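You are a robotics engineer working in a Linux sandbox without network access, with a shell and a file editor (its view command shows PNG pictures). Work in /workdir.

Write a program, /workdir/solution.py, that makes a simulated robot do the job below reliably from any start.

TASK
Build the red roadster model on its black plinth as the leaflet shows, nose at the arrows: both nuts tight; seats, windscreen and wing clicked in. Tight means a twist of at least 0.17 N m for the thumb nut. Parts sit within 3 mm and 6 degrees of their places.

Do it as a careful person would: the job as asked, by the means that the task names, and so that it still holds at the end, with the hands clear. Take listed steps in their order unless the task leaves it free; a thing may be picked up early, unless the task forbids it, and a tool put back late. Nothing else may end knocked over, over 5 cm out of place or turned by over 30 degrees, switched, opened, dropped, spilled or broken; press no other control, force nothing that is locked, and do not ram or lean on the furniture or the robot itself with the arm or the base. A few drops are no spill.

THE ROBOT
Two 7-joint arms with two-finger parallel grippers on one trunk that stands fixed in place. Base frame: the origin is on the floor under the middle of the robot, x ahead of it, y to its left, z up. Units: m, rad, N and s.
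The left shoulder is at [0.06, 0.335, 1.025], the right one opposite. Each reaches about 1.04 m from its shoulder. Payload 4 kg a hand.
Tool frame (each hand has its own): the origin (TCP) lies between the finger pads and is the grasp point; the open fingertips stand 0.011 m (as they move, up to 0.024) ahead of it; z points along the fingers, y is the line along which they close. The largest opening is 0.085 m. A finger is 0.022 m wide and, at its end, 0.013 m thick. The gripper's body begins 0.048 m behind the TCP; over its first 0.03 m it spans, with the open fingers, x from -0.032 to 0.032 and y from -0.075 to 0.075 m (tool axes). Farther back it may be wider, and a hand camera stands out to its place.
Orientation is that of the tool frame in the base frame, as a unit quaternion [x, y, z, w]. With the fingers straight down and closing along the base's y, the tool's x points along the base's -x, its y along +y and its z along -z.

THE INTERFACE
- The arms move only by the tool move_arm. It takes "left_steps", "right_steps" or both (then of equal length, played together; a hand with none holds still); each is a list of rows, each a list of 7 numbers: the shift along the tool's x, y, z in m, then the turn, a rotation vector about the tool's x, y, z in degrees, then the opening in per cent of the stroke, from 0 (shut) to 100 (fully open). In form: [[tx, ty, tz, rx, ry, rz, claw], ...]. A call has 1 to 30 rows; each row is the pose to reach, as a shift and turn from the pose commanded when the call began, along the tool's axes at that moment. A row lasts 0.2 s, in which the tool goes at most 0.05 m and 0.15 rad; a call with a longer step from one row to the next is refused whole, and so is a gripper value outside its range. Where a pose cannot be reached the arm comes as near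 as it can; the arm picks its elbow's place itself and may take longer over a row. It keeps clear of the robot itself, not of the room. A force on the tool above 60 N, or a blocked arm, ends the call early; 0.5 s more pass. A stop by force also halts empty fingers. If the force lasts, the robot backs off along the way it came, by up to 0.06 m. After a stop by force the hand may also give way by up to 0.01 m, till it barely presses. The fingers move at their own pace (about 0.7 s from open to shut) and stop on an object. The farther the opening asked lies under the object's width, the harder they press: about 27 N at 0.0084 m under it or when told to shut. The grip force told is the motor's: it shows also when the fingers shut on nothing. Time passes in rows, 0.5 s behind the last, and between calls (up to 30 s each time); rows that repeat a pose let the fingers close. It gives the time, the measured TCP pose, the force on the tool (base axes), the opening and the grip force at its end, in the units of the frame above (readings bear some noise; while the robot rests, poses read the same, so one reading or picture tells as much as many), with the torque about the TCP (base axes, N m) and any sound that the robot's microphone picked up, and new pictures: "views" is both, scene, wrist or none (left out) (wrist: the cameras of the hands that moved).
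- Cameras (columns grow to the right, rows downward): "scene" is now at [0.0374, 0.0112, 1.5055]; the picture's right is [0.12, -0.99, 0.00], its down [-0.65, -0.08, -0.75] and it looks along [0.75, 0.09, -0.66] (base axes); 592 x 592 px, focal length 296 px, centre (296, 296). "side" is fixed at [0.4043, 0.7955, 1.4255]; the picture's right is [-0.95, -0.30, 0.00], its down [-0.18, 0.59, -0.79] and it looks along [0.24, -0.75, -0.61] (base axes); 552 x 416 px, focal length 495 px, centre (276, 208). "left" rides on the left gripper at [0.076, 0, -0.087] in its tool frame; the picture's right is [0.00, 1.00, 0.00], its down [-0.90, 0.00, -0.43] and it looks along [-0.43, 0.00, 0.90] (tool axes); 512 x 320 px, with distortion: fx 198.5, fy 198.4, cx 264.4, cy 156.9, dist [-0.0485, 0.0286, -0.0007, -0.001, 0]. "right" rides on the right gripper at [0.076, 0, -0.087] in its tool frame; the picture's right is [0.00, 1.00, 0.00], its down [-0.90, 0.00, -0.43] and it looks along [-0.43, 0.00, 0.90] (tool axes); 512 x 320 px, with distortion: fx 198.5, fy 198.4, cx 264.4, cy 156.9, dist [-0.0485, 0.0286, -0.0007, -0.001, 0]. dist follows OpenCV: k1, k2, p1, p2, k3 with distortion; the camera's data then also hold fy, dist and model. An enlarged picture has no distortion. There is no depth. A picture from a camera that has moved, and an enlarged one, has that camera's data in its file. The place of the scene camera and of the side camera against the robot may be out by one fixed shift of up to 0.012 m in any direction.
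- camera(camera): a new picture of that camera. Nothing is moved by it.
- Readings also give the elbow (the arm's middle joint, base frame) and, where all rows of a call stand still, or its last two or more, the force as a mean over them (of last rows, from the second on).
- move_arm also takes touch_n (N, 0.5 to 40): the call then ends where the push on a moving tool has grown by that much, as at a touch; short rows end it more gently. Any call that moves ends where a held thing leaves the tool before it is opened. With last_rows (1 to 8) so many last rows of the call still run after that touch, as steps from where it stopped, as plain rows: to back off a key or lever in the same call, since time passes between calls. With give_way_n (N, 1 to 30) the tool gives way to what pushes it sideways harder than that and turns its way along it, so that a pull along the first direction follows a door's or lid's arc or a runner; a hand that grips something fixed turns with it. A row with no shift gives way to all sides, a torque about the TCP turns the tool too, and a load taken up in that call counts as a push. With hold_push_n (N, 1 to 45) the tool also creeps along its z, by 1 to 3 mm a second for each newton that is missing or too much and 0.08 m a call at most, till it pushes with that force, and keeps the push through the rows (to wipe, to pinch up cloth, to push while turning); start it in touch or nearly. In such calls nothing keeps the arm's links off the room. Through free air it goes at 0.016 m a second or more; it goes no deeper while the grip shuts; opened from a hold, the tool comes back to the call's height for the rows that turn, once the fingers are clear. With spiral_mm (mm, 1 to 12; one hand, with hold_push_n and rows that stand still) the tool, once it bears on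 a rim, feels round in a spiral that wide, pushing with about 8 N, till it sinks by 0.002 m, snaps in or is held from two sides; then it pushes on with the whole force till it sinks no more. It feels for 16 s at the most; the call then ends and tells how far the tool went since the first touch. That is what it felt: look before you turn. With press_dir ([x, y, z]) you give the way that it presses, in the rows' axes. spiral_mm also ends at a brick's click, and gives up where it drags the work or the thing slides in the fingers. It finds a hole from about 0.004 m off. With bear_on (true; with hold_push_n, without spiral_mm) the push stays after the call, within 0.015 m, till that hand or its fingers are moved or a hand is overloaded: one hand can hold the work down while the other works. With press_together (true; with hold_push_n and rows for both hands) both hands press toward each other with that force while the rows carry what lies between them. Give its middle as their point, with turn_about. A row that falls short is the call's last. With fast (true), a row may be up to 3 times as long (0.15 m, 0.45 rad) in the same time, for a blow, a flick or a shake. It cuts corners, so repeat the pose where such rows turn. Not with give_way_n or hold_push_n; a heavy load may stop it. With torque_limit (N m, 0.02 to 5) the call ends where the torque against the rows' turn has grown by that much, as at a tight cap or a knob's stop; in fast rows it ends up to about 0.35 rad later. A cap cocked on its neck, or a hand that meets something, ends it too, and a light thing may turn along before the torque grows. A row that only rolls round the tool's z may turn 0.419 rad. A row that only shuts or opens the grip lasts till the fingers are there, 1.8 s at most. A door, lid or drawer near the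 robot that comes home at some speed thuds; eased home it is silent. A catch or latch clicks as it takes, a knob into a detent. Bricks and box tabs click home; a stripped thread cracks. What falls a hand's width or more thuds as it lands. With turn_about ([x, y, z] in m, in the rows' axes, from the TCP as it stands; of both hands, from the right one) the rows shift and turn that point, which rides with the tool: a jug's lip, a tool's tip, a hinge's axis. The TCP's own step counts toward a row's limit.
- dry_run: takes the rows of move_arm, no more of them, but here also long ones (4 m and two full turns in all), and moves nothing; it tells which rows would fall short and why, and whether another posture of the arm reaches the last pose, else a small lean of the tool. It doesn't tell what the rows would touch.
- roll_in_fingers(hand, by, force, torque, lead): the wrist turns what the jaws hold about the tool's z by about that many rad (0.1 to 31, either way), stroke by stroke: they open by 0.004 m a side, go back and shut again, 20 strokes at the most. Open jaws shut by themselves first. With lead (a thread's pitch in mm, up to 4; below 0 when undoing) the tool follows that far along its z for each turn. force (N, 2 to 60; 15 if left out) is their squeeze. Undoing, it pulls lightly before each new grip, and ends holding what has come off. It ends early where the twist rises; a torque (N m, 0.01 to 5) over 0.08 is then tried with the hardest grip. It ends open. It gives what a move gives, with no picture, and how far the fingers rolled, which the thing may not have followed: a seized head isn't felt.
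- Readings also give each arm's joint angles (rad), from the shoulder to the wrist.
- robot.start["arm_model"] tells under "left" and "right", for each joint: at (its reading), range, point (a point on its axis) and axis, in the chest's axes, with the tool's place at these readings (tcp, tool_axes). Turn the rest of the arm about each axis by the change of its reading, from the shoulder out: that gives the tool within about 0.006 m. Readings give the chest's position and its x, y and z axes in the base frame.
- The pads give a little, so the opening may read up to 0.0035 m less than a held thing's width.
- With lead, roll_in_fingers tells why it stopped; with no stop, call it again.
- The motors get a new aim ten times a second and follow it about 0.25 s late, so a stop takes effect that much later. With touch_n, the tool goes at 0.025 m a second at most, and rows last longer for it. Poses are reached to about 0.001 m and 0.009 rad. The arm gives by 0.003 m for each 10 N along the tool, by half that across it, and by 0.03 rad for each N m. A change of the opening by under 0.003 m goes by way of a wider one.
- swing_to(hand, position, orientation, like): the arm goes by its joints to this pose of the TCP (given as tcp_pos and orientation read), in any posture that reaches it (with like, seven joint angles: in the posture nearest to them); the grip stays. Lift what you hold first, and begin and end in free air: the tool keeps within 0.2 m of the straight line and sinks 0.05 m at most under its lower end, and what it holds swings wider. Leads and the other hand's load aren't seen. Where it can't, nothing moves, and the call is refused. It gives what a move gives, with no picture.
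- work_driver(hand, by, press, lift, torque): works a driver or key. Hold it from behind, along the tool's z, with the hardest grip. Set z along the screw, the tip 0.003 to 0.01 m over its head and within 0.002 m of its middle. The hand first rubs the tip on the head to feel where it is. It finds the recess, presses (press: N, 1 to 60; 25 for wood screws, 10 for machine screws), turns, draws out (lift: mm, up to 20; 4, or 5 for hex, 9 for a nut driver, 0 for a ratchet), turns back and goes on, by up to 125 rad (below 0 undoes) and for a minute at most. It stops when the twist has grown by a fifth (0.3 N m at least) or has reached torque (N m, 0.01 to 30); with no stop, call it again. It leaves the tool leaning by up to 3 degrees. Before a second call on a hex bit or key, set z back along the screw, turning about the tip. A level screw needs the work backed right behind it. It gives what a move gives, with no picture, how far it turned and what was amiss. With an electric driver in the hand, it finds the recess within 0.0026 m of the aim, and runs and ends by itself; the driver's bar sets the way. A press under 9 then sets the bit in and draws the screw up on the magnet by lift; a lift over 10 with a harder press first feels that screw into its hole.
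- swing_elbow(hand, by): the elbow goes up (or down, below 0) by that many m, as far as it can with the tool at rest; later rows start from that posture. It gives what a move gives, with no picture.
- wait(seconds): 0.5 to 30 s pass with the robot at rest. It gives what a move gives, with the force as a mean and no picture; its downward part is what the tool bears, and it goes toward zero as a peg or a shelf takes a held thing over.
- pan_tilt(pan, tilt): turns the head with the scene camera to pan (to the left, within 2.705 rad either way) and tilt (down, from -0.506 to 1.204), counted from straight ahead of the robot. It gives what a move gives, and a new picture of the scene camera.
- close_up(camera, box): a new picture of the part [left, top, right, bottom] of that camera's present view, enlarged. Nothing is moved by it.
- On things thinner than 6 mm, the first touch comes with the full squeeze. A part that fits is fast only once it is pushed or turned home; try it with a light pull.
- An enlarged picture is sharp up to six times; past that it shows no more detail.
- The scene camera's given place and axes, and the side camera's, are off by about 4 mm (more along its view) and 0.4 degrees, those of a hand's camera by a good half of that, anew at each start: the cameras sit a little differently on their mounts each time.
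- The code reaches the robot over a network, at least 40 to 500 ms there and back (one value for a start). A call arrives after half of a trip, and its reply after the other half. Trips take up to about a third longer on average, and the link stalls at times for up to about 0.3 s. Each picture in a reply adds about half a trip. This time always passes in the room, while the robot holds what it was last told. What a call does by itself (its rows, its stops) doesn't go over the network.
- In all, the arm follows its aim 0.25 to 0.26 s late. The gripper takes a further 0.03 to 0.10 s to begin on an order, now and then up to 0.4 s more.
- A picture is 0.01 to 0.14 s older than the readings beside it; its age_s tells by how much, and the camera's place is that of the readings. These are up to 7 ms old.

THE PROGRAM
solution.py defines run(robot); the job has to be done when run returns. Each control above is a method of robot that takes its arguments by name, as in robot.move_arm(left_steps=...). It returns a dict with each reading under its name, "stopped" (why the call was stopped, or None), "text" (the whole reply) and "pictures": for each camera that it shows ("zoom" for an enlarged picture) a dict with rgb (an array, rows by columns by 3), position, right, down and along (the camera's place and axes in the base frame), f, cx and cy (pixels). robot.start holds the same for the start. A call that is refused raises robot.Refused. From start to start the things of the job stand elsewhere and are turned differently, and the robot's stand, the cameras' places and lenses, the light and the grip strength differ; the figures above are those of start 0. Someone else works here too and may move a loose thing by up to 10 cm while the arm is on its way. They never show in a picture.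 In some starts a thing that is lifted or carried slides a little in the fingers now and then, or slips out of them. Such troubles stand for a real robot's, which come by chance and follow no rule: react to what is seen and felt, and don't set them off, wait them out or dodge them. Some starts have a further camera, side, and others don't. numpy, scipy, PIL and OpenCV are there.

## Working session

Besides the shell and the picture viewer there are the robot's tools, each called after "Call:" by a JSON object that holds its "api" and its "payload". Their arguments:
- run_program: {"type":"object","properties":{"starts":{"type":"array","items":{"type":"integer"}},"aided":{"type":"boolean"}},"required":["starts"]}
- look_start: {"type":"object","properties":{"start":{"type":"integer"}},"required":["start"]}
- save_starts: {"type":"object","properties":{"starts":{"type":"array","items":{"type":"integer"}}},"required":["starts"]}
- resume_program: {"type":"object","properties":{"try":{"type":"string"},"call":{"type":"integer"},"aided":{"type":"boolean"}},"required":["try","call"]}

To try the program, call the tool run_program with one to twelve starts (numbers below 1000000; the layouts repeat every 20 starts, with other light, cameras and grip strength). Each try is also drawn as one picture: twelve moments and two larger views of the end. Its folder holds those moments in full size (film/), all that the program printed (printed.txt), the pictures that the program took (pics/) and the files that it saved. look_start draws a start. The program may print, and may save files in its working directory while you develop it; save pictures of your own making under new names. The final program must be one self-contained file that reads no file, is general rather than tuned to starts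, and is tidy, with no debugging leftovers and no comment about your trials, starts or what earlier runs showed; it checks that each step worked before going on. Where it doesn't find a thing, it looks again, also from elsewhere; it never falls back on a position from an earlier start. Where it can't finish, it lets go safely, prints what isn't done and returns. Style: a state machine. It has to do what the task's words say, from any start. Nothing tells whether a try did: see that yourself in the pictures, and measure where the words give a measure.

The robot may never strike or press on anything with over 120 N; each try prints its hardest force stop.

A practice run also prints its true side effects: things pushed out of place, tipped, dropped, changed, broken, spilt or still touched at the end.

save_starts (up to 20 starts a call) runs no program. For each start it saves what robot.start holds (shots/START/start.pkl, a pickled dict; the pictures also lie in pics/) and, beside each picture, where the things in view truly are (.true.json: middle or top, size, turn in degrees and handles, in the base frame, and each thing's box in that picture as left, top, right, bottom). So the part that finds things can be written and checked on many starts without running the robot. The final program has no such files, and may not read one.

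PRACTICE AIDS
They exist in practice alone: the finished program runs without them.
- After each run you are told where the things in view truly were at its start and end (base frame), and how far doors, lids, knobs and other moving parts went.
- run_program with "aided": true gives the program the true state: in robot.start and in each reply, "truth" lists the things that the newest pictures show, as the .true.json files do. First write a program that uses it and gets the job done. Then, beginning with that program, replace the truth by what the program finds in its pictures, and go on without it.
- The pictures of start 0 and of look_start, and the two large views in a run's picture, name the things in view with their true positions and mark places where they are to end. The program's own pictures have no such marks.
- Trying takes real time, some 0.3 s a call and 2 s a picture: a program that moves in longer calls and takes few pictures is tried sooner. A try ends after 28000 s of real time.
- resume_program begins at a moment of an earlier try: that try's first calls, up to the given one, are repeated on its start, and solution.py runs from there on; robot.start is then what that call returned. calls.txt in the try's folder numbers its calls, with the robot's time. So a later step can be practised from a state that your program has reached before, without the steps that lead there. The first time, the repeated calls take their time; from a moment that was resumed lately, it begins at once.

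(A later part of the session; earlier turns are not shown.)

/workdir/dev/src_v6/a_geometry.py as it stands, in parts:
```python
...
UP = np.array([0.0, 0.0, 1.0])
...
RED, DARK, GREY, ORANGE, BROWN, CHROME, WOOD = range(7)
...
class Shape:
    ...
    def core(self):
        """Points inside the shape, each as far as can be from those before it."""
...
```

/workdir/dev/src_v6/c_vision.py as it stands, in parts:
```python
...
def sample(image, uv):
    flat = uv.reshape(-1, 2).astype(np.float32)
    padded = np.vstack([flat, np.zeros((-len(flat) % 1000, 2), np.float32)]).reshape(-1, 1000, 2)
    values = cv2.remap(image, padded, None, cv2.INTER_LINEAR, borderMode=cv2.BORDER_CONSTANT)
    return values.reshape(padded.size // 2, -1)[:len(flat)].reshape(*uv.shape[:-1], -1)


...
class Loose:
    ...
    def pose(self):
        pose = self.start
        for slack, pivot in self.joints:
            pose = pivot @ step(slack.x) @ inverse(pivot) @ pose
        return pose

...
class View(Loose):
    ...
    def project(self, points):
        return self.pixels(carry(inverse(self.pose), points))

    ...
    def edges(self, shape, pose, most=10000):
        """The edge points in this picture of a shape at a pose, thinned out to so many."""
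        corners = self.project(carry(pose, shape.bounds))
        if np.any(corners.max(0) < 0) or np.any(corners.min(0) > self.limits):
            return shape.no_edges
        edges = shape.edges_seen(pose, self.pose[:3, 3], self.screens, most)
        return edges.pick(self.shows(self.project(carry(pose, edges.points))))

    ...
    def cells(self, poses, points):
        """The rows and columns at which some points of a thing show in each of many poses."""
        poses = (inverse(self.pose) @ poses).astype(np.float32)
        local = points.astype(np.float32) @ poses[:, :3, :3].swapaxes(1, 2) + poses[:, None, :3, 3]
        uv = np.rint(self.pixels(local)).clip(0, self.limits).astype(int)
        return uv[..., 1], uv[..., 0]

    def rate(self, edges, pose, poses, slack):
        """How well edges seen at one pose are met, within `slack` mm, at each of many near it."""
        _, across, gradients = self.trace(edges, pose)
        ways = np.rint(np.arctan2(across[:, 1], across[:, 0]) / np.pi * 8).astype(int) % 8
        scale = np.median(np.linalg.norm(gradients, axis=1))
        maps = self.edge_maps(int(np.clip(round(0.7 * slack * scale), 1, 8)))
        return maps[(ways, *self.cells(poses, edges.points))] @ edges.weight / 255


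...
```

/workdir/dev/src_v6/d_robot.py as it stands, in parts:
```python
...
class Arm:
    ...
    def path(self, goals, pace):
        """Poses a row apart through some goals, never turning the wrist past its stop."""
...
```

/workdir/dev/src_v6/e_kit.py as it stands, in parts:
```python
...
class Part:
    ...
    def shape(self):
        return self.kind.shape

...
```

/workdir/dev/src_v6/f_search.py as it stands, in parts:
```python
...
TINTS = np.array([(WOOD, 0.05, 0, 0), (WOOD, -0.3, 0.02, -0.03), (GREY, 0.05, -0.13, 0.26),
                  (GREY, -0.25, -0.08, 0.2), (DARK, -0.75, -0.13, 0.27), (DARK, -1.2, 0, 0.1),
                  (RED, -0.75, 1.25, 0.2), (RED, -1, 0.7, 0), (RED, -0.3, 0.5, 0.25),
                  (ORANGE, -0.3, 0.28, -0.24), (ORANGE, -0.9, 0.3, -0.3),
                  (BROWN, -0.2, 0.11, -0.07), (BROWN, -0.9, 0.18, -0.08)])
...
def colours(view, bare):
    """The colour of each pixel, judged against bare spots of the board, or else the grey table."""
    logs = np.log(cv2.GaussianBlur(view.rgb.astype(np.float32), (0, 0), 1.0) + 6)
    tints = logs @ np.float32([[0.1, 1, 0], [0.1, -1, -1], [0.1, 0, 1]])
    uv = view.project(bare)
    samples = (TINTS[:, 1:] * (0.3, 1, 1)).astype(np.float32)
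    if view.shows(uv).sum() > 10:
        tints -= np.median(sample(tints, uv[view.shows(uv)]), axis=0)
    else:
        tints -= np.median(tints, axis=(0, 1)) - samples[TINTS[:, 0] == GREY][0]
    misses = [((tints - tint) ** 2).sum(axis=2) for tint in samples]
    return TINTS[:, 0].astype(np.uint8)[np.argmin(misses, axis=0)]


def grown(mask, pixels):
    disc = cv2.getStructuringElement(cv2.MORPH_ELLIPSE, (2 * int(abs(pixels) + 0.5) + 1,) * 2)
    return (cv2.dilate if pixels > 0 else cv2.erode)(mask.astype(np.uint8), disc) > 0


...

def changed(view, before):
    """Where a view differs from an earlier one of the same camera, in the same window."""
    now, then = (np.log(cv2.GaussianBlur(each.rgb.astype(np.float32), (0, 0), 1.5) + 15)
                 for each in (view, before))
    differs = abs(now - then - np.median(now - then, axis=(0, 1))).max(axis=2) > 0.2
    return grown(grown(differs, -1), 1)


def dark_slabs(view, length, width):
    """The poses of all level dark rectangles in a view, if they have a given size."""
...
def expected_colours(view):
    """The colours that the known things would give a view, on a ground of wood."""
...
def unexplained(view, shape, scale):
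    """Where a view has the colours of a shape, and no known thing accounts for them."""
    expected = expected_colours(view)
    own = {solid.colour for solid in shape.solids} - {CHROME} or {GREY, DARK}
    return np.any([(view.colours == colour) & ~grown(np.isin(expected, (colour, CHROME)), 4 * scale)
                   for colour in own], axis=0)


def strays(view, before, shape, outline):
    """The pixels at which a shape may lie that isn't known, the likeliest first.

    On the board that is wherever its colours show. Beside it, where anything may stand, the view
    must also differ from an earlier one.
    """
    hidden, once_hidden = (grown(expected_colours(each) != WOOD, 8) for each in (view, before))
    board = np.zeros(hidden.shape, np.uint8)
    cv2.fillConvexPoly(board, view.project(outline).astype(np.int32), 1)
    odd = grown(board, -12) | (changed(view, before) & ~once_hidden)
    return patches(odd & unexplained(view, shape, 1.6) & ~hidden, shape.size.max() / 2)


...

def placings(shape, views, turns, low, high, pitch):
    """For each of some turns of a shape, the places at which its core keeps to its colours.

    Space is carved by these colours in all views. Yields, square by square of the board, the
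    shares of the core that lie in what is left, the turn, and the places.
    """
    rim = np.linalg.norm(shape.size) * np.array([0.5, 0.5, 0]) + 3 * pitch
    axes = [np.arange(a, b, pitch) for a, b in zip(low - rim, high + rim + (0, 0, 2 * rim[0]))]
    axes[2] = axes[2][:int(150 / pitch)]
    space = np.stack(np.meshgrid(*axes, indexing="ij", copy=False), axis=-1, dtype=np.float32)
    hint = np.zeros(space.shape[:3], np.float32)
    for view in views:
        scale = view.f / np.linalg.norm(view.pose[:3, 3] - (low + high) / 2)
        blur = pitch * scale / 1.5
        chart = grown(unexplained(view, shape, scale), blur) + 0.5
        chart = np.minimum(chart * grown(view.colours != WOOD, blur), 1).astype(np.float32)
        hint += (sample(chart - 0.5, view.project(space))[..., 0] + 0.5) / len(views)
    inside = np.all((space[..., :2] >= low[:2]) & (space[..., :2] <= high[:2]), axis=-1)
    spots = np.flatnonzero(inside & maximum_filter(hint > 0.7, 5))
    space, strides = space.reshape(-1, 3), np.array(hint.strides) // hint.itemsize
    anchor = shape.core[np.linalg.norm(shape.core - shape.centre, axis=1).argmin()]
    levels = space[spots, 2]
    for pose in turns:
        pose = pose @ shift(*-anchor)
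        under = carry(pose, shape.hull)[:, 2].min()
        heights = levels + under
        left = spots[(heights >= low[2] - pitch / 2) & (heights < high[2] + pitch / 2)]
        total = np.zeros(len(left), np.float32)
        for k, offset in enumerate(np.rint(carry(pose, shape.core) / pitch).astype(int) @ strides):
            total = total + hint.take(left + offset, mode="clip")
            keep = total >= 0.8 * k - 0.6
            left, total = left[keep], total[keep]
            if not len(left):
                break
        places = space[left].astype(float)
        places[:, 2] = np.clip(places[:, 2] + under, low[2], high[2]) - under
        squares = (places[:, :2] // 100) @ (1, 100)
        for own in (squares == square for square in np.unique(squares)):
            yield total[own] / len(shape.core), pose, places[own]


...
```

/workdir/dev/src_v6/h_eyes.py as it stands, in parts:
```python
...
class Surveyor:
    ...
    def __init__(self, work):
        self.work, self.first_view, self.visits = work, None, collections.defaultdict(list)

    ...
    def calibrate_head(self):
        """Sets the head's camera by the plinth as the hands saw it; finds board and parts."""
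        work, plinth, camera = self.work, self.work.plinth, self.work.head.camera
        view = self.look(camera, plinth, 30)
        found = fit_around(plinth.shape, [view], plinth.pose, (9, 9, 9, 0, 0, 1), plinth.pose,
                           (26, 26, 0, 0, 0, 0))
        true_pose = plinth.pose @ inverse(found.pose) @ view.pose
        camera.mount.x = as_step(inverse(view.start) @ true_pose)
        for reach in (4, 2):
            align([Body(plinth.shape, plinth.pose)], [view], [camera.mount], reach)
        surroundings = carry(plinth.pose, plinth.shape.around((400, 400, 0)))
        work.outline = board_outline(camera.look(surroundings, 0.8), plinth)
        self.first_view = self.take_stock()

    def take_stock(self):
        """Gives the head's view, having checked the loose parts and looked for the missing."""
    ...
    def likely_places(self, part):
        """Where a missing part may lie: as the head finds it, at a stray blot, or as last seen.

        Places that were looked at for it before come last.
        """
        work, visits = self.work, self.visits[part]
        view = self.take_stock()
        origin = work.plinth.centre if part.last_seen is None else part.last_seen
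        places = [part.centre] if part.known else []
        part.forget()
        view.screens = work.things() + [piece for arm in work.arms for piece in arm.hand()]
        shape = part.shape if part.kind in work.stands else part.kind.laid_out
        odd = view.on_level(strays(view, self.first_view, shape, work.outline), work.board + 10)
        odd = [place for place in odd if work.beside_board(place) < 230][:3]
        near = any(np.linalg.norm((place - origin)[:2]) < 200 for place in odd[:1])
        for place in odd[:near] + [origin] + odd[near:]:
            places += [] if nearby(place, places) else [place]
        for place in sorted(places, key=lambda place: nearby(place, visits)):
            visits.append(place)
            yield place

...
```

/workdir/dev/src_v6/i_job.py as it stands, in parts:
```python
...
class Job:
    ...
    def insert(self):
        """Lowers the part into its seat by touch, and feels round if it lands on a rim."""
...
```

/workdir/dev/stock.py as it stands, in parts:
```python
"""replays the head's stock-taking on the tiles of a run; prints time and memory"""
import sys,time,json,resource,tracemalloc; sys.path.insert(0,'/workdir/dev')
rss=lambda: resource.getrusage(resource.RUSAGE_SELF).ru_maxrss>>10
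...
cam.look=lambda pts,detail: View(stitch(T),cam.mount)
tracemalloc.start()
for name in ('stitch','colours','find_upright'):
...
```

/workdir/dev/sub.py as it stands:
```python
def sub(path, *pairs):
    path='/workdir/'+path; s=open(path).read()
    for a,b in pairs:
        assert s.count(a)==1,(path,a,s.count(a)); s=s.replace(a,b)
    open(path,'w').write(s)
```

```bash
cd /workdir; python3 - <<'E'
import sys; sys.path.insert(0,'/workdir/dev')
from sub import sub
sub('src/f_search.py',
('''    misses = [((tints - tint) ** 2).sum(axis=2) for tint in samples]
    return TINTS[:, 0].astype(np.uint8)[np.argmin(misses, axis=0)]
''','''    names, halves = TINTS[:, 0].astype(np.uint8), (samples ** 2).sum(axis=1) / 2
    return np.array([names[np.argmax(row @ samples.T - halves, axis=1)] for row in tints])
'''),
('''def changed(view, before):
    """Where a view differs from an earlier one of the same camera, in the same window."""
    now, then = (np.log(cv2.GaussianBlur(each.rgb.astype(np.float32), (0, 0), 1.5) + 15)
                 for each in (view, before))
    differs = abs(now - then - np.median(now - then, axis=(0, 1))).max(axis=2) > 0.2
    return grown(grown(differs, -1), 1)


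''',''),
('''def strays(view, before, shape, outline):
    """The pixels at which a shape may lie that isn't known, the likeliest first.

    On the board that is wherever its colours show. Beside it, where anything may stand, the view
    must also differ from an earlier one.
    """
    hidden, once_hidden = (grown(expected_colours(each) != WOOD, 8) for each in (view, before))
    board = np.zeros(hidden.shape, np.uint8)
    cv2.fillConvexPoly(board, view.project(outline).astype(np.int32), 1)
    odd = grown(board, -12) | (changed(view, before) & ~once_hidden)
''','''def impression(view):
    """A view's blurred tones, and where known things cover it."""
    tones = np.log(cv2.GaussianBlur(view.rgb.astype(np.float32), (0, 0), 1.5) + 15)
    return tones, grown(expected_colours(view) != WOOD, 8)


def strays(view, before, shape, outline):
    """The pixels at which a shape may lie that isn't known, the likeliest first.

    On the board that is wherever its colours show. Beside it, where anything may stand, the view
    must also differ from the impression of an earlier one in the same window.
    """
    (now, hidden), (then, once_hidden) = impression(view), before
    changed = abs(now - then - np.median(now - then, axis=(0, 1))).max(axis=2) > 0.2
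    board = np.zeros(hidden.shape, np.uint8)
    cv2.fillConvexPoly(board, view.project(outline).astype(np.int32), 1)
    odd = grown(board, -12) | (grown(grown(changed, -1), 1) & ~once_hidden)
'''),
('''def placings(shape, views, turns, low, high, pitch):
    """For each of some turns of a shape, the places at which its core keeps to its colours.

    Space is carved by these colours in all views. Yields, square by square of the board, the
    shares of the core that lie in what is left, the turn, and the places.
    """
    rim = np.linalg.norm(shape.size) * np.array([0.5, 0.5, 0]) + 3 * pitch
    axes = [np.arange(a, b, pitch) for a, b in zip(low - rim, high + rim + (0, 0, 2 * rim[0]))]
    axes[2] = axes[2][:int(150 / pitch)]
    space = np.stack(np.meshgrid(*axes, indexing="ij", copy=False), axis=-1, dtype=np.float32)
    hint = np.zeros(space.shape[:3], np.float32)
    for view in views:
        scale = view.f / np.linalg.norm(view.pose[:3, 3] - (low + high) / 2)
        blur = pitch * scale / 1.5
        chart = grown(unexplained(view, shape, scale), blur) + 0.5
        chart = np.minimum(chart * grown(view.colours != WOOD, blur), 1).astype(np.float32)
        hint += (sample(chart - 0.5, view.project(space))[..., 0] + 0.5) / len(views)
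    inside = np.all((space[..., :2] >= low[:2]) & (space[..., :2] <= high[:2]), axis=-1)
    spots = np.flatnonzero(inside & maximum_filter(hint > 0.7, 5))
    space, strides = space.reshape(-1, 3), np.array(hint.strides) // hint.itemsize
    anchor = shape.core[np.linalg.norm(shape.core - shape.centre, axis=1).argmin()]
    levels = space[spots, 2]
''','''def carve(shape, views, ground, levels, pitch):
    """For a grid of points at some levels, how well the views allow a shape's colours there."""
    hint = np.zeros((*ground.shape[:2], len(levels)), np.float32)
    for view in views:
        scale = view.f / np.linalg.norm(view.pose[:3, 3] - ground.mean(axis=(0, 1))
                                        - (levels[0] + 40) * UP)
        blur = pitch * scale / 1.5
        own = grown(unexplained(view, shape, scale), blur).astype(np.float32)
        chart = np.where(grown(view.colours != WOOD, blur), own, -1) / 2
        for k, level in enumerate(levels):
            hint[..., k] += sample(chart, view.project(ground + level * UP))[..., 0] + 0.5
    return hint / len(views)


def placings(shape, views, turns, low, high, pitch):
    """For each of some turns of a shape, the places at which its core keeps to its colours.

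    Space is carved by these colours in all views. Yields, square by square of the board, the
    shares of the core that lie in what is left, the turn, and the places.
    """
    rim = np.linalg.norm(shape.size) * np.array([0.5, 0.5, 0]) + 3 * pitch
    axes = [np.arange(a, b, pitch) for a, b in zip(low - rim, high + rim + (0, 0, 2 * rim[0]))]
    ground = np.concatenate(np.meshgrid(*axes[:2], 0, indexing="ij"), axis=2)
    hint = carve(shape, views, ground, axes[2][:int(150 / pitch)], pitch)
    inside = np.all((ground[..., :2] >= low[:2]) & (ground[..., :2] <= high[:2]), axis=2)
    spots = np.flatnonzero(inside[..., None] & maximum_filter(hint > 0.7, 5))
    strides, levels = np.array(hint.strides) // hint.itemsize, axes[2][spots % hint.shape[2]]
    anchor = shape.core[np.linalg.norm(shape.core - shape.centre, axis=1).argmin()]
'''),
('''        places = space[left].astype(float)
''','''        places = low - rim + pitch * np.stack(np.unravel_index(left, hint.shape), axis=1)
'''),
('''            yield total[own] / len(shape.core), pose, places[own]
''','''            yield total[own] / len(shape.core), pose, places[own].astype(np.float32)
'''))
sub('src/c_vision.py',
('''        return maps[(ways, *self.cells(poses, edges.points))] @ edges.weight / 255
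''','''        return np.concatenate([maps[(ways, *self.cells(some, edges.points))] @ edges.weight / 255
                               for some in np.array_split(poses, len(poses) // 500 + 1)])
'''))
sub('src/h_eyes.py',
('self.work, self.first_view, self.visits = work, None, collections.defaultdict(list)','self.work, self.first_sight, self.visits = work, None, collections.defaultdict(list)'),
('self.first_view = self.take_stock()','self.first_sight = impression(self.take_stock())'),
('strays(view, self.first_view, shape, work.outline)','strays(view, self.first_sight, shape, work.outline)'))
E
awk 'length>100' src/*.py; sed -i 's/^tracemalloc.start()/TR=len(sys.argv)>2 and tracemalloc.start()/' dev/stock.py;  python3 dev/stock.py 020_start133 & python3 dev/stock.py 020_start133 1 > /tmp/s1.txt; wait; echo; cat /tmp/s1.txt
```

```text
imports 135
world 135
4
stitch now 0 peak 0 MB 1.4s rss 227
colours now 0 peak 0 MB 0.2s rss 228
find_upright now 0 peak 0 MB 57.1s rss 278
find_upright now 0 peak 0 MB 0.0s rss 278
(592, 2258, 3) rss 278
floor pan [743.2  39.6 763.5]; front wheel set [766.2 392.8 769.9]; rear wheel set [606.  392.5 769.9]; dashboard [ 733.7 -176.3  769.5]; centre console [ 629.4 -210.2  760.6]; left seat [ 559.6 -184.8  773.6]; right seat [ 559.7 -252.7  773.6]; bonnet [563.1 288.8 762.8]; rear deck [656.1 288.9 762.9]; front nut [ 618.2 -320.1  753.2]; rear nut [ 556.2 -319.9  753.2]; left flank [836.5 207.4 774.6]; right flank [ 838.7 -128.4  774.6]; windscreen [ 733.8 -246.1  766. ]; wing [ 733.5 -315.2  764.9]; roll hoop [746.5 289.1 767.8]; 
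imports 135
world 135
4
stitch now 15 peak 85 MB 1.2s rss 227
colours now 47 peak 79 MB 0.2s rss 228
find_upright now 88 peak 131 MB 98.8s rss 283
find_upright now 81 peak 81 MB 0.0s rss 283
(592, 2258, 3) rss 283
floor pan [743.2  39.6 763.5]; front wheel set [766.2 392.8 769.9]; rear wheel set [606.  392.5 769.9]; dashboard [ 733.7 -176.3  769.5]; centre console [ 629.4 -210.2  760.6]; left seat [ 559.6 -184.8  773.6]; right seat [ 559.7 -252.7  773.6]; bonnet [563.1 288.8 762.8]; rear deck [656.1 288.9 762.9]; front nut [ 618.2 -320.1  753.2]; rear nut [ 556.2 -319.9  753.2]; left flank [836.5 207.4 774.6]; right flank [ 838.7 -128.4  774.6]; windscreen [ 733.8 -246.1  766. ]; wing [ 733.5 -315.2  764.9]; roll hoop [746.5 289.1 767.8]; 
```

```bash
cd /workdir; python3 - <<'E'
import sys; sys.path.insert(0,'/workdir/dev')
from sub import sub
sub('src/f_search.py',
('''    hint = np.zeros((*ground.shape[:2], len(levels)), np.float32)
    for view in views:
        scale = view.f / np.linalg.norm(view.pose[:3, 3] - ground.mean(axis=(0, 1))
                                        - (levels[0] + 40) * UP)
''','''    hint = np.zeros((*ground.shape[:2], len(levels)), np.float32)
    middle = ground.mean(axis=(0, 1)) + (levels[0] + 45) * UP
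    for view in views:
        scale = view.f / np.linalg.norm(view.pose[:3, 3] - middle)
'''))
E
(timeout 500 python3 dev/regress.py 0 2 '01[789]|020' > /tmp/r0.txt 2>&1 & timeout 500 python3 dev/regress.py 1 2 '01[789]|020' > /tmp/r1.txt 2>&1; wait); cat /tmp/r0.txt /tmp/r1.txt
```

```text
017_start108/f070_front_nut_search 0.81 -> 0.80 off 0.0 4s 183
017_start111/f105_windscreen_search 0.85 -> 0.85 off 0.0 3s 262
017_start112/f128_roll_hoop_search 0.63 -> 0.57 off 1.6 176s 262
017_start114/f059_bonnet_search 0.87 -> 0.87 off 0.0 6s 319
017_start116/f006_floor_pan_search 0.77 -> 0.77 off 0.0 34s 364
017_start116/f079_right_seat_search 0.71 -> 0.71 off 0.0 114s 381
017_start117/f102_right_flank_search 0.73 -> 0.73 off 0.0 9s 381
017_start119/f105_windscreen_search 0.83 -> 0.83 off 0.0 3s 381
018_start202/f005_floor_pan_search 0.76 -> 0.76 off 0.0 54s 381
018_start203/f005_floor_pan_search 0.76 -> 0.76 off 0.0 27s 479
018_start203/f057_right_seat_search 0.82 -> 0.82 off 0.0 20s 479
018_start203/f119_right_flank_search 0.73 -> 0.73 off 0.0 9s 479
018_start203/f139_wing_search 0.87 -> 0.87 off 0.0 3s 479
019_start120/f074_front_nut_search 0.86 -> 0.86 off 0.0 4s 479
019_start121/f024_rear_wheel_set_search 0.85 -> 0.85 off 0.0 5s 479
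017_start109/f012_front_wheel_set_search 0.75 -> 0.75 off 0.0 5s 177
017_start112/f114_windscreen_search 0.85 -> 0.85 off 0.0 4s 253
017_start114/f020_rear_wheel_set_search 0.88 -> 0.88 off 0.0 5s 263
017_start115/f055_bonnet_search 0.83 -> 0.83 off 0.0 5s 270
017_start116/f067_right_seat_search 0.86 -> 0.86 off 0.0 6s 270
017_start117/f005_floor_pan_search 0.77 -> 0.77 off 0.0 46s 330
017_start118/f027_dashboard_search 0.83 -> 0.82 off 0.1 3s 403
018_start201/f006_floor_pan_search 0.78 -> 0.78 off 0.0 37s 403
018_start202/f009_floor_pan_search 0.69 -> 0.69 off 0.0 108s 437
018_start203/f024_rear_wheel_set_search 0.88 -> 0.88 off 0.0 5s 437
018_start203/f068_bonnet_search 0.85 -> 0.85 off 0.0 6s 437
018_start203/f136_wing_search 0.88 -> 0.88 off 0.0 5s 437
019_start120/f005_floor_pan_search 0.77 -> 0.77 off 0.0 41s 437
019_start121/f020_rear_wheel_set_search 0.82 -> 0.83 off 0.0 4s 437
019_start121/f101_left_flank_search 0.61 -> 0.61 off 0.0 43s 437
019_start124/f005_floor_pan_search 0.75 -> 0.75 off 0.0 40s 437
```

```bash
cd /workdir; cat dev/sl.py | head -30; for s in 127 128 132 140 141; do echo "=== $s"; grep -n -E "^[a-z].*: " runs/020_start$s/log.txt | cut -c1-200; done
```

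```text
"""sl.py log [from] [to] [-a]: part of a log; quiet moves only with -a"""
import sys
a=[x for x in sys.argv[1:] if x!='-a']; on=len(a)<2
for l in open(a[0]):
    if len(a)>1 and l.startswith('== '+a[1]): on=True
    elif len(a)>2 and on and l.startswith('== '+a[2]): break
    if on and ('-a' in sys.argv or not l.startswith('   .')): print(' '.join(l.replace('[ ','[').split())[:230].replace('[ ','['))
=== 127
365:front nut: the fingers don't hold it
=== 128
33:floor pan: stopped in row 16 (left hand): the held thing left the tool; the commanded pose is now the measured one
461:left flank: it lands on something above its seat
=== 132
69:front wheel set: it has left the fingers
345:rear deck: it isn't where it was
=== 140
61:front wheel set: it isn't where it was
=== 141
625:roll hoop: it hasn't gone into its seat
652:roll hoop: it hasn't gone into its seat
```

```bash
cd /workdir; sed -n 345,385p runs/020_start127/log.txt | cut -c1-250; echo; sed -n 440,490p runs/020_start128/log.txt | cut -c1-250
```

```text
    car moved [ 0.07 -0.05  0.14] vs target [ 0.02 -0.05  0.21  0.26 -0.08 -0.09] off 0.2 mean 0.67 low ['dashboard 0.19/349']
   .#349 l  [597.4 -49.4 816.2] F [ 0.1 -0.7  0.2] M [-0.03, -0.01, -0.03] open 60.4  J[38, 60, 8, 51, -8, 70, 59]
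    #350 l touch_n=8 [597.2 -49.5 847.9] F [ 0.   0.  -0.6] M [-0.02, 0.02, 0.0] open 60.4  
   .#351 l  [597.3 -50.1 870.4] F [ 0.5 -1.3 -0.3] M [0.03, 0.0, 0.01] open 60.4  J[38, 57, 8, 47, -7, 77, 58]
   .#352 l  [597.3 -49.  870.3] F [-0.3  1.   0.7] M [0.02, -0.02, 0.03] open 85.2  J[38, 57, 8, 47, -7, 77, 58]
 > check #352 1044s 2658s real
  f067_rear_deck_check rear deck 0.81/855 moved [-0.42  0.14  0.34 -0.01 -0.14 -0.19]
  f068_rear_deck_check rear deck 0.83/856 moved [ 0.41  0.08 -0.39 -0.07  0.03  0.02]
    car moved [-0.15  0.06  0.05] vs target [ 0.19  0.02  0.07  0.16 -0.2  -0.23] off 0.3 mean 0.84 low []
== rear deck -> CHOOSE 2676s real
== front nut -> APPROACH 2676s real
   grasp right cost 0.80 (0, 0, 2) play 10.0 cant 0 lean [-0.  0.  0.] [ 0.  0. -0.]
 > approach #356 0s 2676s real
   .#357 l  [ 458.2  465.  1024.8] F [-0.5 -0.3  0.5] M [-0.01, 0.01, 0.02] open 85.2  J[-6, 17, 18, 91, -5, 73, 104]
   .#358 r  [ 616.1 -320.9  829. ] F [-0.8  0.1 -1.6] M [0.01, 0.02, 0.02] open 85.2  J[0, 46, -2, 80, 2, 55, -2]
  f069_front_nut_approach thumb nut 0.73/178 moved [ 0.42 -0.5  -0.2   0.08  0.1   0.  ]
 > pick #359 0s 2697s real
   .#360 r  [ 616.8 -321.8  829.5] F [ 0.3 -0.2 -0.1] M [-0.02, 0.02, 0.04] open 35.1  J[0, 46, -2, 80, 2, 55, -2]
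    #361 r touch_n=6 [ 617.6 -321.6  773.4] F [-0.3  0.6  0.4] M [0.01, -0.03, -0.04] open 35.1  
   .#362 r  [ 617.7 -321.6  773.7] F [0.  0.1 1. ] M [0.01, -0.01, -0.02] open 0.0  J[0, 50, -2, 81, 2, 48, -2]
front nut: the fingers don't hold it
 > recover #362 1077s 2710s real
   .#363 r  [ 617.7 -321.6  773.7] F [-0.8  0.  -0.1] M [-0.01, -0.01, -0.01] open 3.9  J[0, 50, -2, 81, 2, 48, -2]
    #364 r touch_n=8 [ 616.6 -321.7  808.8] F [-0.7  0.8 -0.8] M [0.02, 0.0, -0.04] open 3.9  
   .#365 r  [ 615.7 -322.1  827.8] F [ 0.  -0.1 -0.7] M [-0.01, 0.02, -0.02] open 3.9  J[0, 45, -2, 80, 2, 54, -2]
   .#366 r  [ 616.2 -322.1  827.7] F [ 0.2 -0.4  0.2] M [0.0, 0.04, 0.0] open 84.9  J[0, 46, -2, 80, 2, 55, -2]
== front nut -> SEARCH 2725s real
 > search #366 1087s 2725s real
   .#367 r  [ 456.8 -464.8 1026.9] F [-0.3  0.1 -0.6] M [0.02, 0.0, 0.01] open 84.9  J[-33, 17, -19, 90, 6, 73, 94]
  stock: missing [] changed [('front nut', [651.0, -276.0, 753.0], 0)]
  strays [[651.0, -276.0], [738.0, -719.0], [503.0, 205.0]]
   .#372 r  [ 598.9 -280.6  914.9] F [ 0.2 -0.2  0.3] M [0.03, 0.01, 0.0] open 84.9  J[3, 30, -3, 94, 3, 43, -2]
   .#375 r  [ 538.8 -202.4  846.6] F [ 1.  -0.7  0.4] M [-0.01, 0.03, -0.01] open 84.9  J[85, 62, 63, 120, 12, 8, -93]
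  f070_front_nut_search thumb nut 0.00/0 moved [-0. -0.  0.  0.  0. -0.]
  f071_front_nut_search thumb nut 0.79/301 moved [ 650.88 -276.8   747.26   -5.4     0.82  179.4 ]
== front nut -> APPROACH 2801s real
   grasp right cost 0.85 (0, 0, 2) play 10.0 cant 0 lean [-1. -3.  0.] [ 0.  0. -0.]
 > approach #379 0s 2801s real
   .#380 r  [ 645.8 -274.5  829.8] F [ 0.8  0.1 -0.9] M [-0.05, -0.01, -0.01] open 84.9  J[4, 47, -4, 77, 4, 53, -9]
  f072_front_nut_approach thumb nut 0.67/178 moved [ 0.5   0.25 -0.05 -0.04 -0.18  0.  ]
 > pick #381 0s 2819s real

   grasp left cost 4.14 (-4, 51.5, 17) play 10.0 cant 15 lean [  0. -11.   0.] [-0.  4.  0.]
 > approach #423 0s 4017s real
   .#424 r  [ 460.  -464.4 1025.4] F [ 0.6 -0.5 -0.2] M [-0.02, -0.01, 0.0] open 85.3  J[-33, 18, -20, 89, 6, 74, 92]
   .#425 l  [818.6 206.4 842.6] F [-0.2 -0.7  0.2] M [0.02, 0.0, 0.03] open 85.3  J[9, 70, -8, 24, 10, 75, 78]
  f082_left_flank_approach left flank 0.78/342 moved [-0.15 -0.36 -0.17 -0.22  0.3  -0.11]
  f083_left_flank_approach left flank 0.33/405 moved [-6.   -7.39 -0.12  0.01  0.15  0.31]
 > pick #429 0s 4041s real
   .#430 l  [818.9 205.5 842.9] F [ 0.   0.2 -0.2] M [-0.03, -0.01, 0.02] open 29.4  J[8, 70, -8, 25, 10, 74, 78]
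    #431 l touch_n=6 [829.4 205.4 788.4] F [0.  0.2 0.7] M [-0.02, 0.01, 0.01] open 29.4  
   .#432 l  [829.4 205.3 788.9] F [-0.1 -0.8  1.1] M [0.01, 0.0, -0.01] open 12.6  J[8, 75, -8, 23, 10, 71, 78]
    #433 l touch_n=20 [830.  205.5 813. ] F [ 0.2 -0.4 -1.6] M [0.06, 0.02, 0.0] open 12.6  
 > bring #433 1539s 4060s real
   .#434 l  [545.5  38.5 879.1] F [-0.1 -0.8 -1.3] M [0.06, 0.01, 0.0] open 12.6  J[24, 46, -11, 69, 6, 69, 55]
   .#435 r  [ 619.3 -206.1  946.5] F [ 0.2 -0.6 -0.3] M [-0.01, -0.03, 0.0] open 85.3  J[-9, 46, -14, 64, -19, 77, 23]
  f084_left_flank_bring left flank 0.60/711 moved [-1.81 -0.56  0.66 -3.89 -0.76 -0.78]
  f085_left_flank_bring left flank 0.59/720 moved [ 0.38  0.09 -0.43  0.07  0.03  0.01]
    car moved [0.34 0.29 0.05] vs target [ 4.86  2.17 63.2   4.13 -0.4   0.88] off 5.3 mean 0.75 low ['left seat 0.47/171']
 > insert #443 0s 4111s real
   .#444 l  [542.7  37.5 875.8] F [ 0.4 -0.5 -2.3] M [0.01, 0.03, -0.03] open 12.6  J[25, 43, -11, 75, 8, 62, 54]
    #445 l touch_n=5 [541.2  36.6 853.1] F [-0.6  0.1  0.6] M [0.05, -0.01, -0.02] open 12.6  stopped in row 8 (left hand): TOUCH 
    #446 l touch_n=5 [541.2  36.5 853. ] F [0.8 0.5 0.5] M [0.08, -0.04, 0.0] open 12.6  stopped in row 7 (left hand): TOUCH 
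left flank: it lands on something above its seat
 > recover #446 1577s 4138s real
    #447 l touch_n=20 [541.3  36.  877.7] F [-0.6  0.2 -1.5] M [0.0, 0.01, -0.01] open 12.6  
 > bring #447 1580s 4146s real
   .#448 r  [ 458.3 -465.4 1026.1] F [-0.5  0.1 -0.1] M [0.04, 0.0, 0.02] open 85.3  J[-34, 18, -20, 90, 6, 73, 93]
   .#449 l  [542.8  36.2 880.4] F [ 0.8 -0.3 -1.5] M [-0.02, 0.0, 0.02] open 12.6  J[25, 43, -11, 75, 8, 63, 54]
   .#450 r  [ 619.  -205.9  945.2] F [-0.2 -0.5  0.2] M [-0.03, 0.0, 0.04] open 85.3  J[-9, 46, -14, 65, -19, 77, 23]
  f086_left_flank_bring left flank 0.67/734 moved [ 1.41  0.07 -1.19 -0.23  0.13  0.  ]
  f087_left_flank_bring left flank 0.72/728 moved [-0.82 -0.82  0.61  0.27  0.22  0.16]
    car moved [-0.1   0.13 -0.08] vs target [-1.13  1.19 69.14  0.65  0.35  0.06] off 1.6 mean 0.77 low []
 > insert #458 0s 4194s real
   .#459 l  [541.   38.1 878.4] F [ 0.8 -0.4 -0.9] M [0.02, -0.02, -0.03] open 12.6  J[25, 43, -11, 76, 8, 61, 54]
    #460 l touch_n=5 [541.9  37.1 821.9] F [-0.2 -0.6 -1.2] M [0.04, 0.03, -0.04] open 12.6 gap [-0.21  1.46 11.68  0.17  0.35 -0.1 ] 
    #461 l touch_n=5 [542.7  36.7 810.2] F [ 1.  -0.2  0.1] M [0.02, 0.0, 0.04] open 12.6 gap [-0.4   0.39  0.31 -0.16  0.03 -0.09] stopped in row 16 (left hand): TOUCH 
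    #462 l hold_push_n=8 [542.6  36.7 810.2] F [-1.   3.   7.8] M [0.09, 0.02, 0.0] open 12.6 gap [-0.25  0.39  0.45 -0.32  0.04  0.07] 
    #463 l  [542.6  36.6 810.2] F [0.8 1.  3.1] M [-0.05, -0.03, 0.0] open 12.6 gap [-0.35  0.39  0.45 -0.32  0.04  0.07] 
 > release #463 1629s 4237s real
  f088_left_flank_release left flank 0.69/469 moved [ 1.46  0.06 -1.5  -0.85  0.59 -0.48]
  f089_left_flank_release left flank 0.69/467 moved [ 0.47  0.12 -0.54  0.09 -0.04  0.08]
    car moved [-0.3  -0.3   0.07] vs target [-0.65  1.19  0.38  0.67  0.64  0.56] off 1.7 mean 0.72 low ['centre console 0.54/188', 'bonnet 0.34/137', 'front nut 0.41/187']
   .#472 l  [542.4  36.5 810.2] F [ 0.2  0.  -0.7] M [0.01, -0.02, -0.04] open 16.6  J[26, 48, -10, 80, 10, 52, 52]
    #473 l touch_n=8 [541.9  37.4 843.4] F [ 0.4 -0.4  0.3] M [0.0, -0.02, -0.01] open 16.6  
   .#474 l  [540.6  38.  863.5] F [-0.2  0.6  0.3] M [-0.02, 0.02, 0.0] open 16.6  J[25, 44, -11, 77, 9, 59, 53]
   .#475 l  [540.7  38.  863.4] F [ 0.4  0.9 -0.5] M [0.03, -0.05, -0.03] open 85.2  J[25, 44, -11, 77, 9, 59, 53]
 > check #475 1658s 4325s real
  f090_left_flank_check left flank 0.77/638 moved [ 0.79  0.26 -0.2   0.77 -0.51 -0.55]
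  f091_left_flank_check left flank 0.77/632 moved [ 0.52  0.16 -0.91  0.3  -0.06  0.  ]
    car moved [ 0.02  0.4  -0.05] vs target [ 0.21  1.91 -1.02  1.72  0.11  0.06] off 1.1 mean 0.77 low []
== left flank -> CHOOSE 4344s real
== right flank -> APPROACH 4345s real
```

```bash
cd /workdir; sed -n 590,700p runs/020_start141/log.txt | grep -v "^   \." | cut -c1-250
```

```text
   grasp left cost 0.13 (0, 23.5, -14) play 10.0 cant 0 lean [-0.  0.  0.] [ 0.  0. -0.]
 > approach #560 0s 3721s real
  f114_roll_hoop_approach roll hoop 0.71/291 moved [ 0.7  -1.17  0.06  0.12 -0.78  0.4 ]
 > pick #566 0s 3750s real
    #568 l touch_n=6 [724.1 287.7 792.8] F [0.1 0.2 0.2] M [0.0, -0.02, -0.03] open 14.6  
    #569 l touch_n=6 [723.9 287.7 794. ] F [-0.4 -0.3 -1.1] M [0.02, 0.01, 0.02] open 14.6  
    #571 l touch_n=20 [724.3 289.4 819. ] F [0.2 0.6 0.4] M [-0.01, 0.0, 0.01] open 4.8  
 > bring #571 1413s 3763s real
  f115_roll_hoop_bring roll hoop 0.81/297 moved [-0.13  0.47 -1.42  0.15 -3.11  0.07]
  f116_roll_hoop_bring roll hoop 0.80/299 moved [-0.15 -0.32  0.35  0.09 -0.22 -0.04]
    car moved [-0.12 -0.12 -0.07] vs target [-0.55  0.21 34.1   3.43 -0.27 -0.31] off 1.7 mean 0.74 low ['windscreen 0.55/212']
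 > insert #576 0s 3796s real
    #578 l touch_n=5 [572.8  -7.9 860.9] F [ 0.2 -0.1 -0.3] M [-0.02, -0.01, 0.03] open 4.8 gap [-0.65  0.3  15.06 -0.    0.06  0.04] 
    #579 l touch_n=5 [573.5  -7.4 847.9] F [-1.1  0.6  0.8] M [0.0, -0.02, -0.04] open 4.8 gap [-0.14 -0.42  2.06 -0.    0.06  0.04] stopped in row 19 (left hand): TOUCH 
    #580 l touch_n=5 [573.4  -7.4 847.9] F [ 0.5 -0.1  0.6] M [0.06, -0.01, 0.02] open 4.8 gap [-0.14 -0.32  2.06 -0.    0.06  0.04] stopped in row 5 (left hand): TOUCH 
    #581 l hold_push_n=8 [573.5  -7.5 847.8] F [-2.3  0.8  7.4] M [0.1, 0.12, 0.01] open 4.8 gap [-0.24 -0.42  1.96 -0.    0.06  0.04] 
    #582 l  [573.5  -7.5 847.8] F [-1.3  0.5  5.4] M [0.07, 0.06, 0.02] open 4.8 gap [-0.24 -0.42  1.96 -0.    0.06  0.04] 
    #583 l hold_push_n=12 spiral_mm=3 [570.9  -5.7 848.1] F [ 0.2 -1.1  1.3] M [0.03, -0.01, 0.01] open 4.8 gap [ 1.3   2.02  2.81 -1.27  0.62 -0.32] the left tool went since the first touch: [-0.0028, 0.0018, 0.0002] stopped in row 2 (left hand): it
    #585 l touch_n=5 [571.4  -6.2 847.9] F [-0.3  0.3  0.7] M [-0.01, 0.0, -0.02] open 4.8 gap [ 0.88  1.63  2.25 -0.47  0.16 -0.31] stopped in row 5 (left hand): TOUCH 
    #586 l touch_n=5 [571.4  -6.2 847.9] F [-0.1 -0.5  0.9] M [-0.01, -0.01, 0.01] open 4.8 gap [ 0.89  1.63  2.25 -0.47  0.05 -0.31] stopped in row 5 (left hand): TOUCH 
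    #587 l hold_push_n=8 [571.5  -6.2 847.8] F [-2.6  1.6  7.9] M [0.12, 0.08, 0.0] open 4.8 gap [ 0.88  1.54  2.1  -0.35  0.16 -0.31] 
    #588 l  [571.4  -6.2 847.8] F [0.8 0.  4. ] M [0.04, 0.06, 0.01] open 4.8 gap [ 0.88  1.63  2.15 -0.47  0.16 -0.31] 
 > release #588 1457s 3915s real
  f117_roll_hoop_release roll hoop 0.77/243 moved [-1.08  0.21  0.57 -0.    1.98  0.03]
  f118_roll_hoop_release roll hoop 0.77/248 moved [-0.2  -0.45  0.13  0.03  0.02 -0.05]
    car moved [0.16 0.82 0.01] vs target [ 0.46  1.48  2.71 -2.44  0.22 -0.32] off 1.5 mean 0.72 low ['front nut 0.54/138']
roll hoop: it hasn't gone into its seat
 > recover #590 0s 3925s real
    #591 l touch_n=20 [570.1  -5.7 870.1] F [-0.9  0.  -0.7] M [0.04, -0.04, 0.01] open 4.8 gap [ 0.97  2.84 25.01 -2.43  0.11 -0.32] 
 > bring #591 1466s 3961s real
  f119_roll_hoop_bring roll hoop 0.80/314 moved [ 0.14 -0.23 -0.02 -0.28 -0.89 -0.45]
  f120_roll_hoop_bring roll hoop 0.79/312 moved [-0.22 -0.2   0.02  0.04 -0.15 -0.14]
    car moved [-0.11 -0.14  0.13] vs target [ 0.12  1.32 32.33  1.31 -0.02  0.64] off 1.7 mean 0.74 low ['bonnet 0.50/58', 'front nut 0.55/168', 'windscreen 0.53/199']
 > insert #597 0s 3992s real
    #599 l touch_n=5 [572.4  -5.8 859.3] F [0.  0.2 0.2] M [0.02, -0.01, 0.0] open 4.8 gap [ 1.27  0.45 13.06  0.28 -0.04  0.18] 
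    #600 l touch_n=5 [573.2  -7.  847.7] F [ 0.3 -0.3 -0.3] M [-0.01, 0.02, 0.04] open 4.8 gap [ 0.09 -0.38  1.46  0.28 -0.04  0.18] stopped in row 17 (left hand): TOUCH 
    #601 l touch_n=5 [572.8  -6.8 847.8] F [-0.2  0.   1.3] M [0.0, 0.04, -0.01] open 4.8 gap [ 0.28 -0.03  1.7  -0.07 -0.04  0.18] stopped in row 6 (left hand): TOUCH 
    #602 l hold_push_n=8 [572.9  -6.9 847.7] F [-1.4 -0.5  7.4] M [0.06, 0.13, -0.03] open 4.8 gap [ 0.17 -0.15  1.65 -0.18  0.07  0.18] 
    #603 l  [572.9  -6.9 847.7] F [-1.7 -1.1  5.5] M [0.04, 0.09, 0.02] open 4.8 gap [ 0.17 -0.15  1.65 -0.18  0.07  0.18] 
    #604 l hold_push_n=12 spiral_mm=3 [569.8  -5.4 847.8] F [ 0.2 -0.4 -0.3] M [0.0, -0.02, -0.04] open 4.8 gap [ 1.15  2.78  2.34 -1.56  0.39 -0.85] the left tool went since the first touch: [-0.003, 0.0016, 0.0003] stopped in row 2 (left hand): it 
    #606 l touch_n=5 [570.5  -6.  847.6] F [-0.3  0.7  0.8] M [0.02, 0.0, 0.03] open 4.8 gap [ 0.83  2.21  1.7  -0.53  0.18 -0.28] stopped in row 5 (left hand): TOUCH 
    #607 l touch_n=5 [570.5  -6.  847.6] F [-0.1  0.1  0.5] M [0.02, 0.03, 0.03] open 4.8 gap [ 0.83  2.23  1.65 -0.41  0.18 -0.28] stopped in row 5 (left hand): TOUCH 
    #608 l hold_push_n=8 [570.6  -6.1 847.5] F [-1.7  0.7  8.5] M [0.1, 0.1, 0.04] open 4.8 gap [ 0.73  2.13  1.55 -0.41  0.18 -0.28] 
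    #609 l  [570.5  -6.1 847.6] F [0.5 1.1 5.1] M [0.07, 0.02, 0.01] open 4.8 gap [ 0.71  2.21  1.7  -0.53  0.29 -0.28] 
 > release #609 1511s 4088s real
  f121_roll_hoop_release roll hoop 0.79/244 moved [-0.36 -0.    0.88 -0.06  2.44 -0.13]
  f122_roll_hoop_release roll hoop 0.79/245 moved [-0.21 -0.12 -0.04 -0.08 -0.02 -0.09]
    car moved [ 0.41  1.17 -0.03] vs target [ 0.18  1.46  1.67 -3.19  0.41 -0.33] off 1.5 mean 0.72 low ['front nut 0.50/184']
roll hoop: it hasn't gone into its seat
 > recover #611 0s 4097s real
    #612 l touch_n=20 [568.6  -5.8 870.9] F [ 0.1 -0.4  1. ] M [-0.02, 0.0, 0.02] open 4.8 gap [ 0.46  3.47 24.92 -3.07  0.41 -0.33] 
 > bring #612 1521s 4121s real
  f123_roll_hoop_bring roll hoop 0.76/335 moved [ 0.02 -0.32 -0.99 -0.29 -1.6  -0.06]
  f124_roll_hoop_bring roll hoop 0.76/328 moved [-0.25 -0.16 -0.1  -0.01 -0.23 -0.24]
    car moved [-0.24  0.08  0.02] vs target [ 0.95 -0.53 31.95  1.65 -0.1  -0.02] off 1.2 mean 0.74 low []
 > insert #617 0s 4147s real
    #619 l touch_n=5 [571.3  -7.4 859.5] F [-0.4  0.2 -0.5] M [0.0, -0.01, -0.01] open 4.8 gap [-0.56  0.61 13.55 -0.07 -0.11 -0.02] 
    #620 l touch_n=5 [571.6  -7.3 847.6] F [0.8 0.2 1.2] M [0.04, 0.02, -0.02] open 4.8 gap [-0.46  0.32  1.51  0.28 -0.11 -0.02] stopped in row 18 (left hand): TOUCH 
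    #621 l touch_n=5 [571.4  -7.4 847.6] F [ 0.  -0.7  0.5] M [0.02, 0.01, -0.02] open 4.8 gap [-0.52  0.48  1.6   0.05 -0.11  0.1 ] stopped in row 5 (left hand): TOUCH 
    #622 l hold_push_n=8 [571.5  -7.6 847.4] F [-2.2  3.2  7.8] M [0.17, 0.09, 0.03] open 4.8 gap [-0.63  0.38  1.4   0.05 -0.33  0.22] 
    #623 l  [571.5  -7.5 847.5] F [-0.7  1.9  3.5] M [0.09, -0.01, 0.05] open 4.8 gap [-0.55  0.38  1.5   0.05 -0.22  0.21] 
    #624 l hold_push_n=12 spiral_mm=3 [574.8  -8.9 847. ] F [-0.9  0.6  0.5] M [0.04, 0.01, 0.06] open 4.8 gap [-1.62 -2.83  0.72  0.74 -0.55  0.79] the left tool went since the first touch: [0.0033, -0.0014, -0.0001] stopped in row 2 (left hand): it
    #626 l touch_n=5 [574.2  -8.5 847.4] F [-0.8  1.1  0.3] M [0.02, 0.06, 0.0] open 4.8 gap [-1.61 -2.33  1.41  0.05  0.01  0.1 ] stopped in row 8 (left hand): TOUCH 
    #627 l hold_push_n=8 [574.3  -8.6 847.3] F [-1.5  1.9  8.1] M [0.12, 0.13, 0.03] open 4.8 gap [-1.66 -2.43  1.31  0.05  0.01  0.21] 
    #628 l  [574.3  -8.6 847.3] F [-1.3  0.8  4.8] M [0.1, 0.06, 0.02] open 4.8 gap [-1.66 -2.43  1.31  0.05  0.01  0.21] 
 > release #628 1566s 4231s real
  f125_roll_hoop_release roll hoop 0.75/239 moved [-0.39 -0.07  0.74  0.34  1.43 -0.65]
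  f126_roll_hoop_release roll hoop 0.76/240 moved [-0.16 -0.12  0.08 -0.05 -0.16 -0.05]
    car moved [-0.84 -1.68  0.04] vs target [-0.48  0.18  0.94 -1.5  -0.46  0.65] off 0.6 mean 0.72 low ['front nut 0.47/184']
    #632 l touch_n=8 [573.6  -7.5 880.1] F [-0.2  0.4 -0.3] M [-0.01, 0.01, 0.0] open 9.7  
 > check #634 1580s 4266s real
  f127_roll_hoop_check roll hoop 0.77/281 moved [ 0.14  0.75 -0.55  0.84 -0.57 -0.64]
  f128_roll_hoop_check roll hoop 0.78/277 moved [-0.15 -0.28  0.01 -0.07  0.48  0.12]
    car moved [-0.52 -0.3   0.12] vs target [-0.46  0.45  0.42 -0.63 -0.56  0.11] off 0.7 mean 0.74 low ['front nut 0.54/184']
== roll hoop -> CHOOSE 4273s real
== roll hoop -> INSPECT 4273s real
 > inspect #636 0s 4273s real
  f129_roll_hoop_inspect plinth 0.85/687 moved [ 0.63  0.23 -0.04 -0.01  0.    0.25]
    whole car ['plinth 0.85/687', 'floor pan 0.00/0', 'front wheel set 0.58/67', 'rear wheel set 0.53/68', 'dashboard 0.76/202', 'centre console 0.76/267', 'left seat 0.80/310', 'right seat 0.83/321', 'bonnet 0.82/529', 'rear deck 0.78/422', 'front n
The roadster is built.
```

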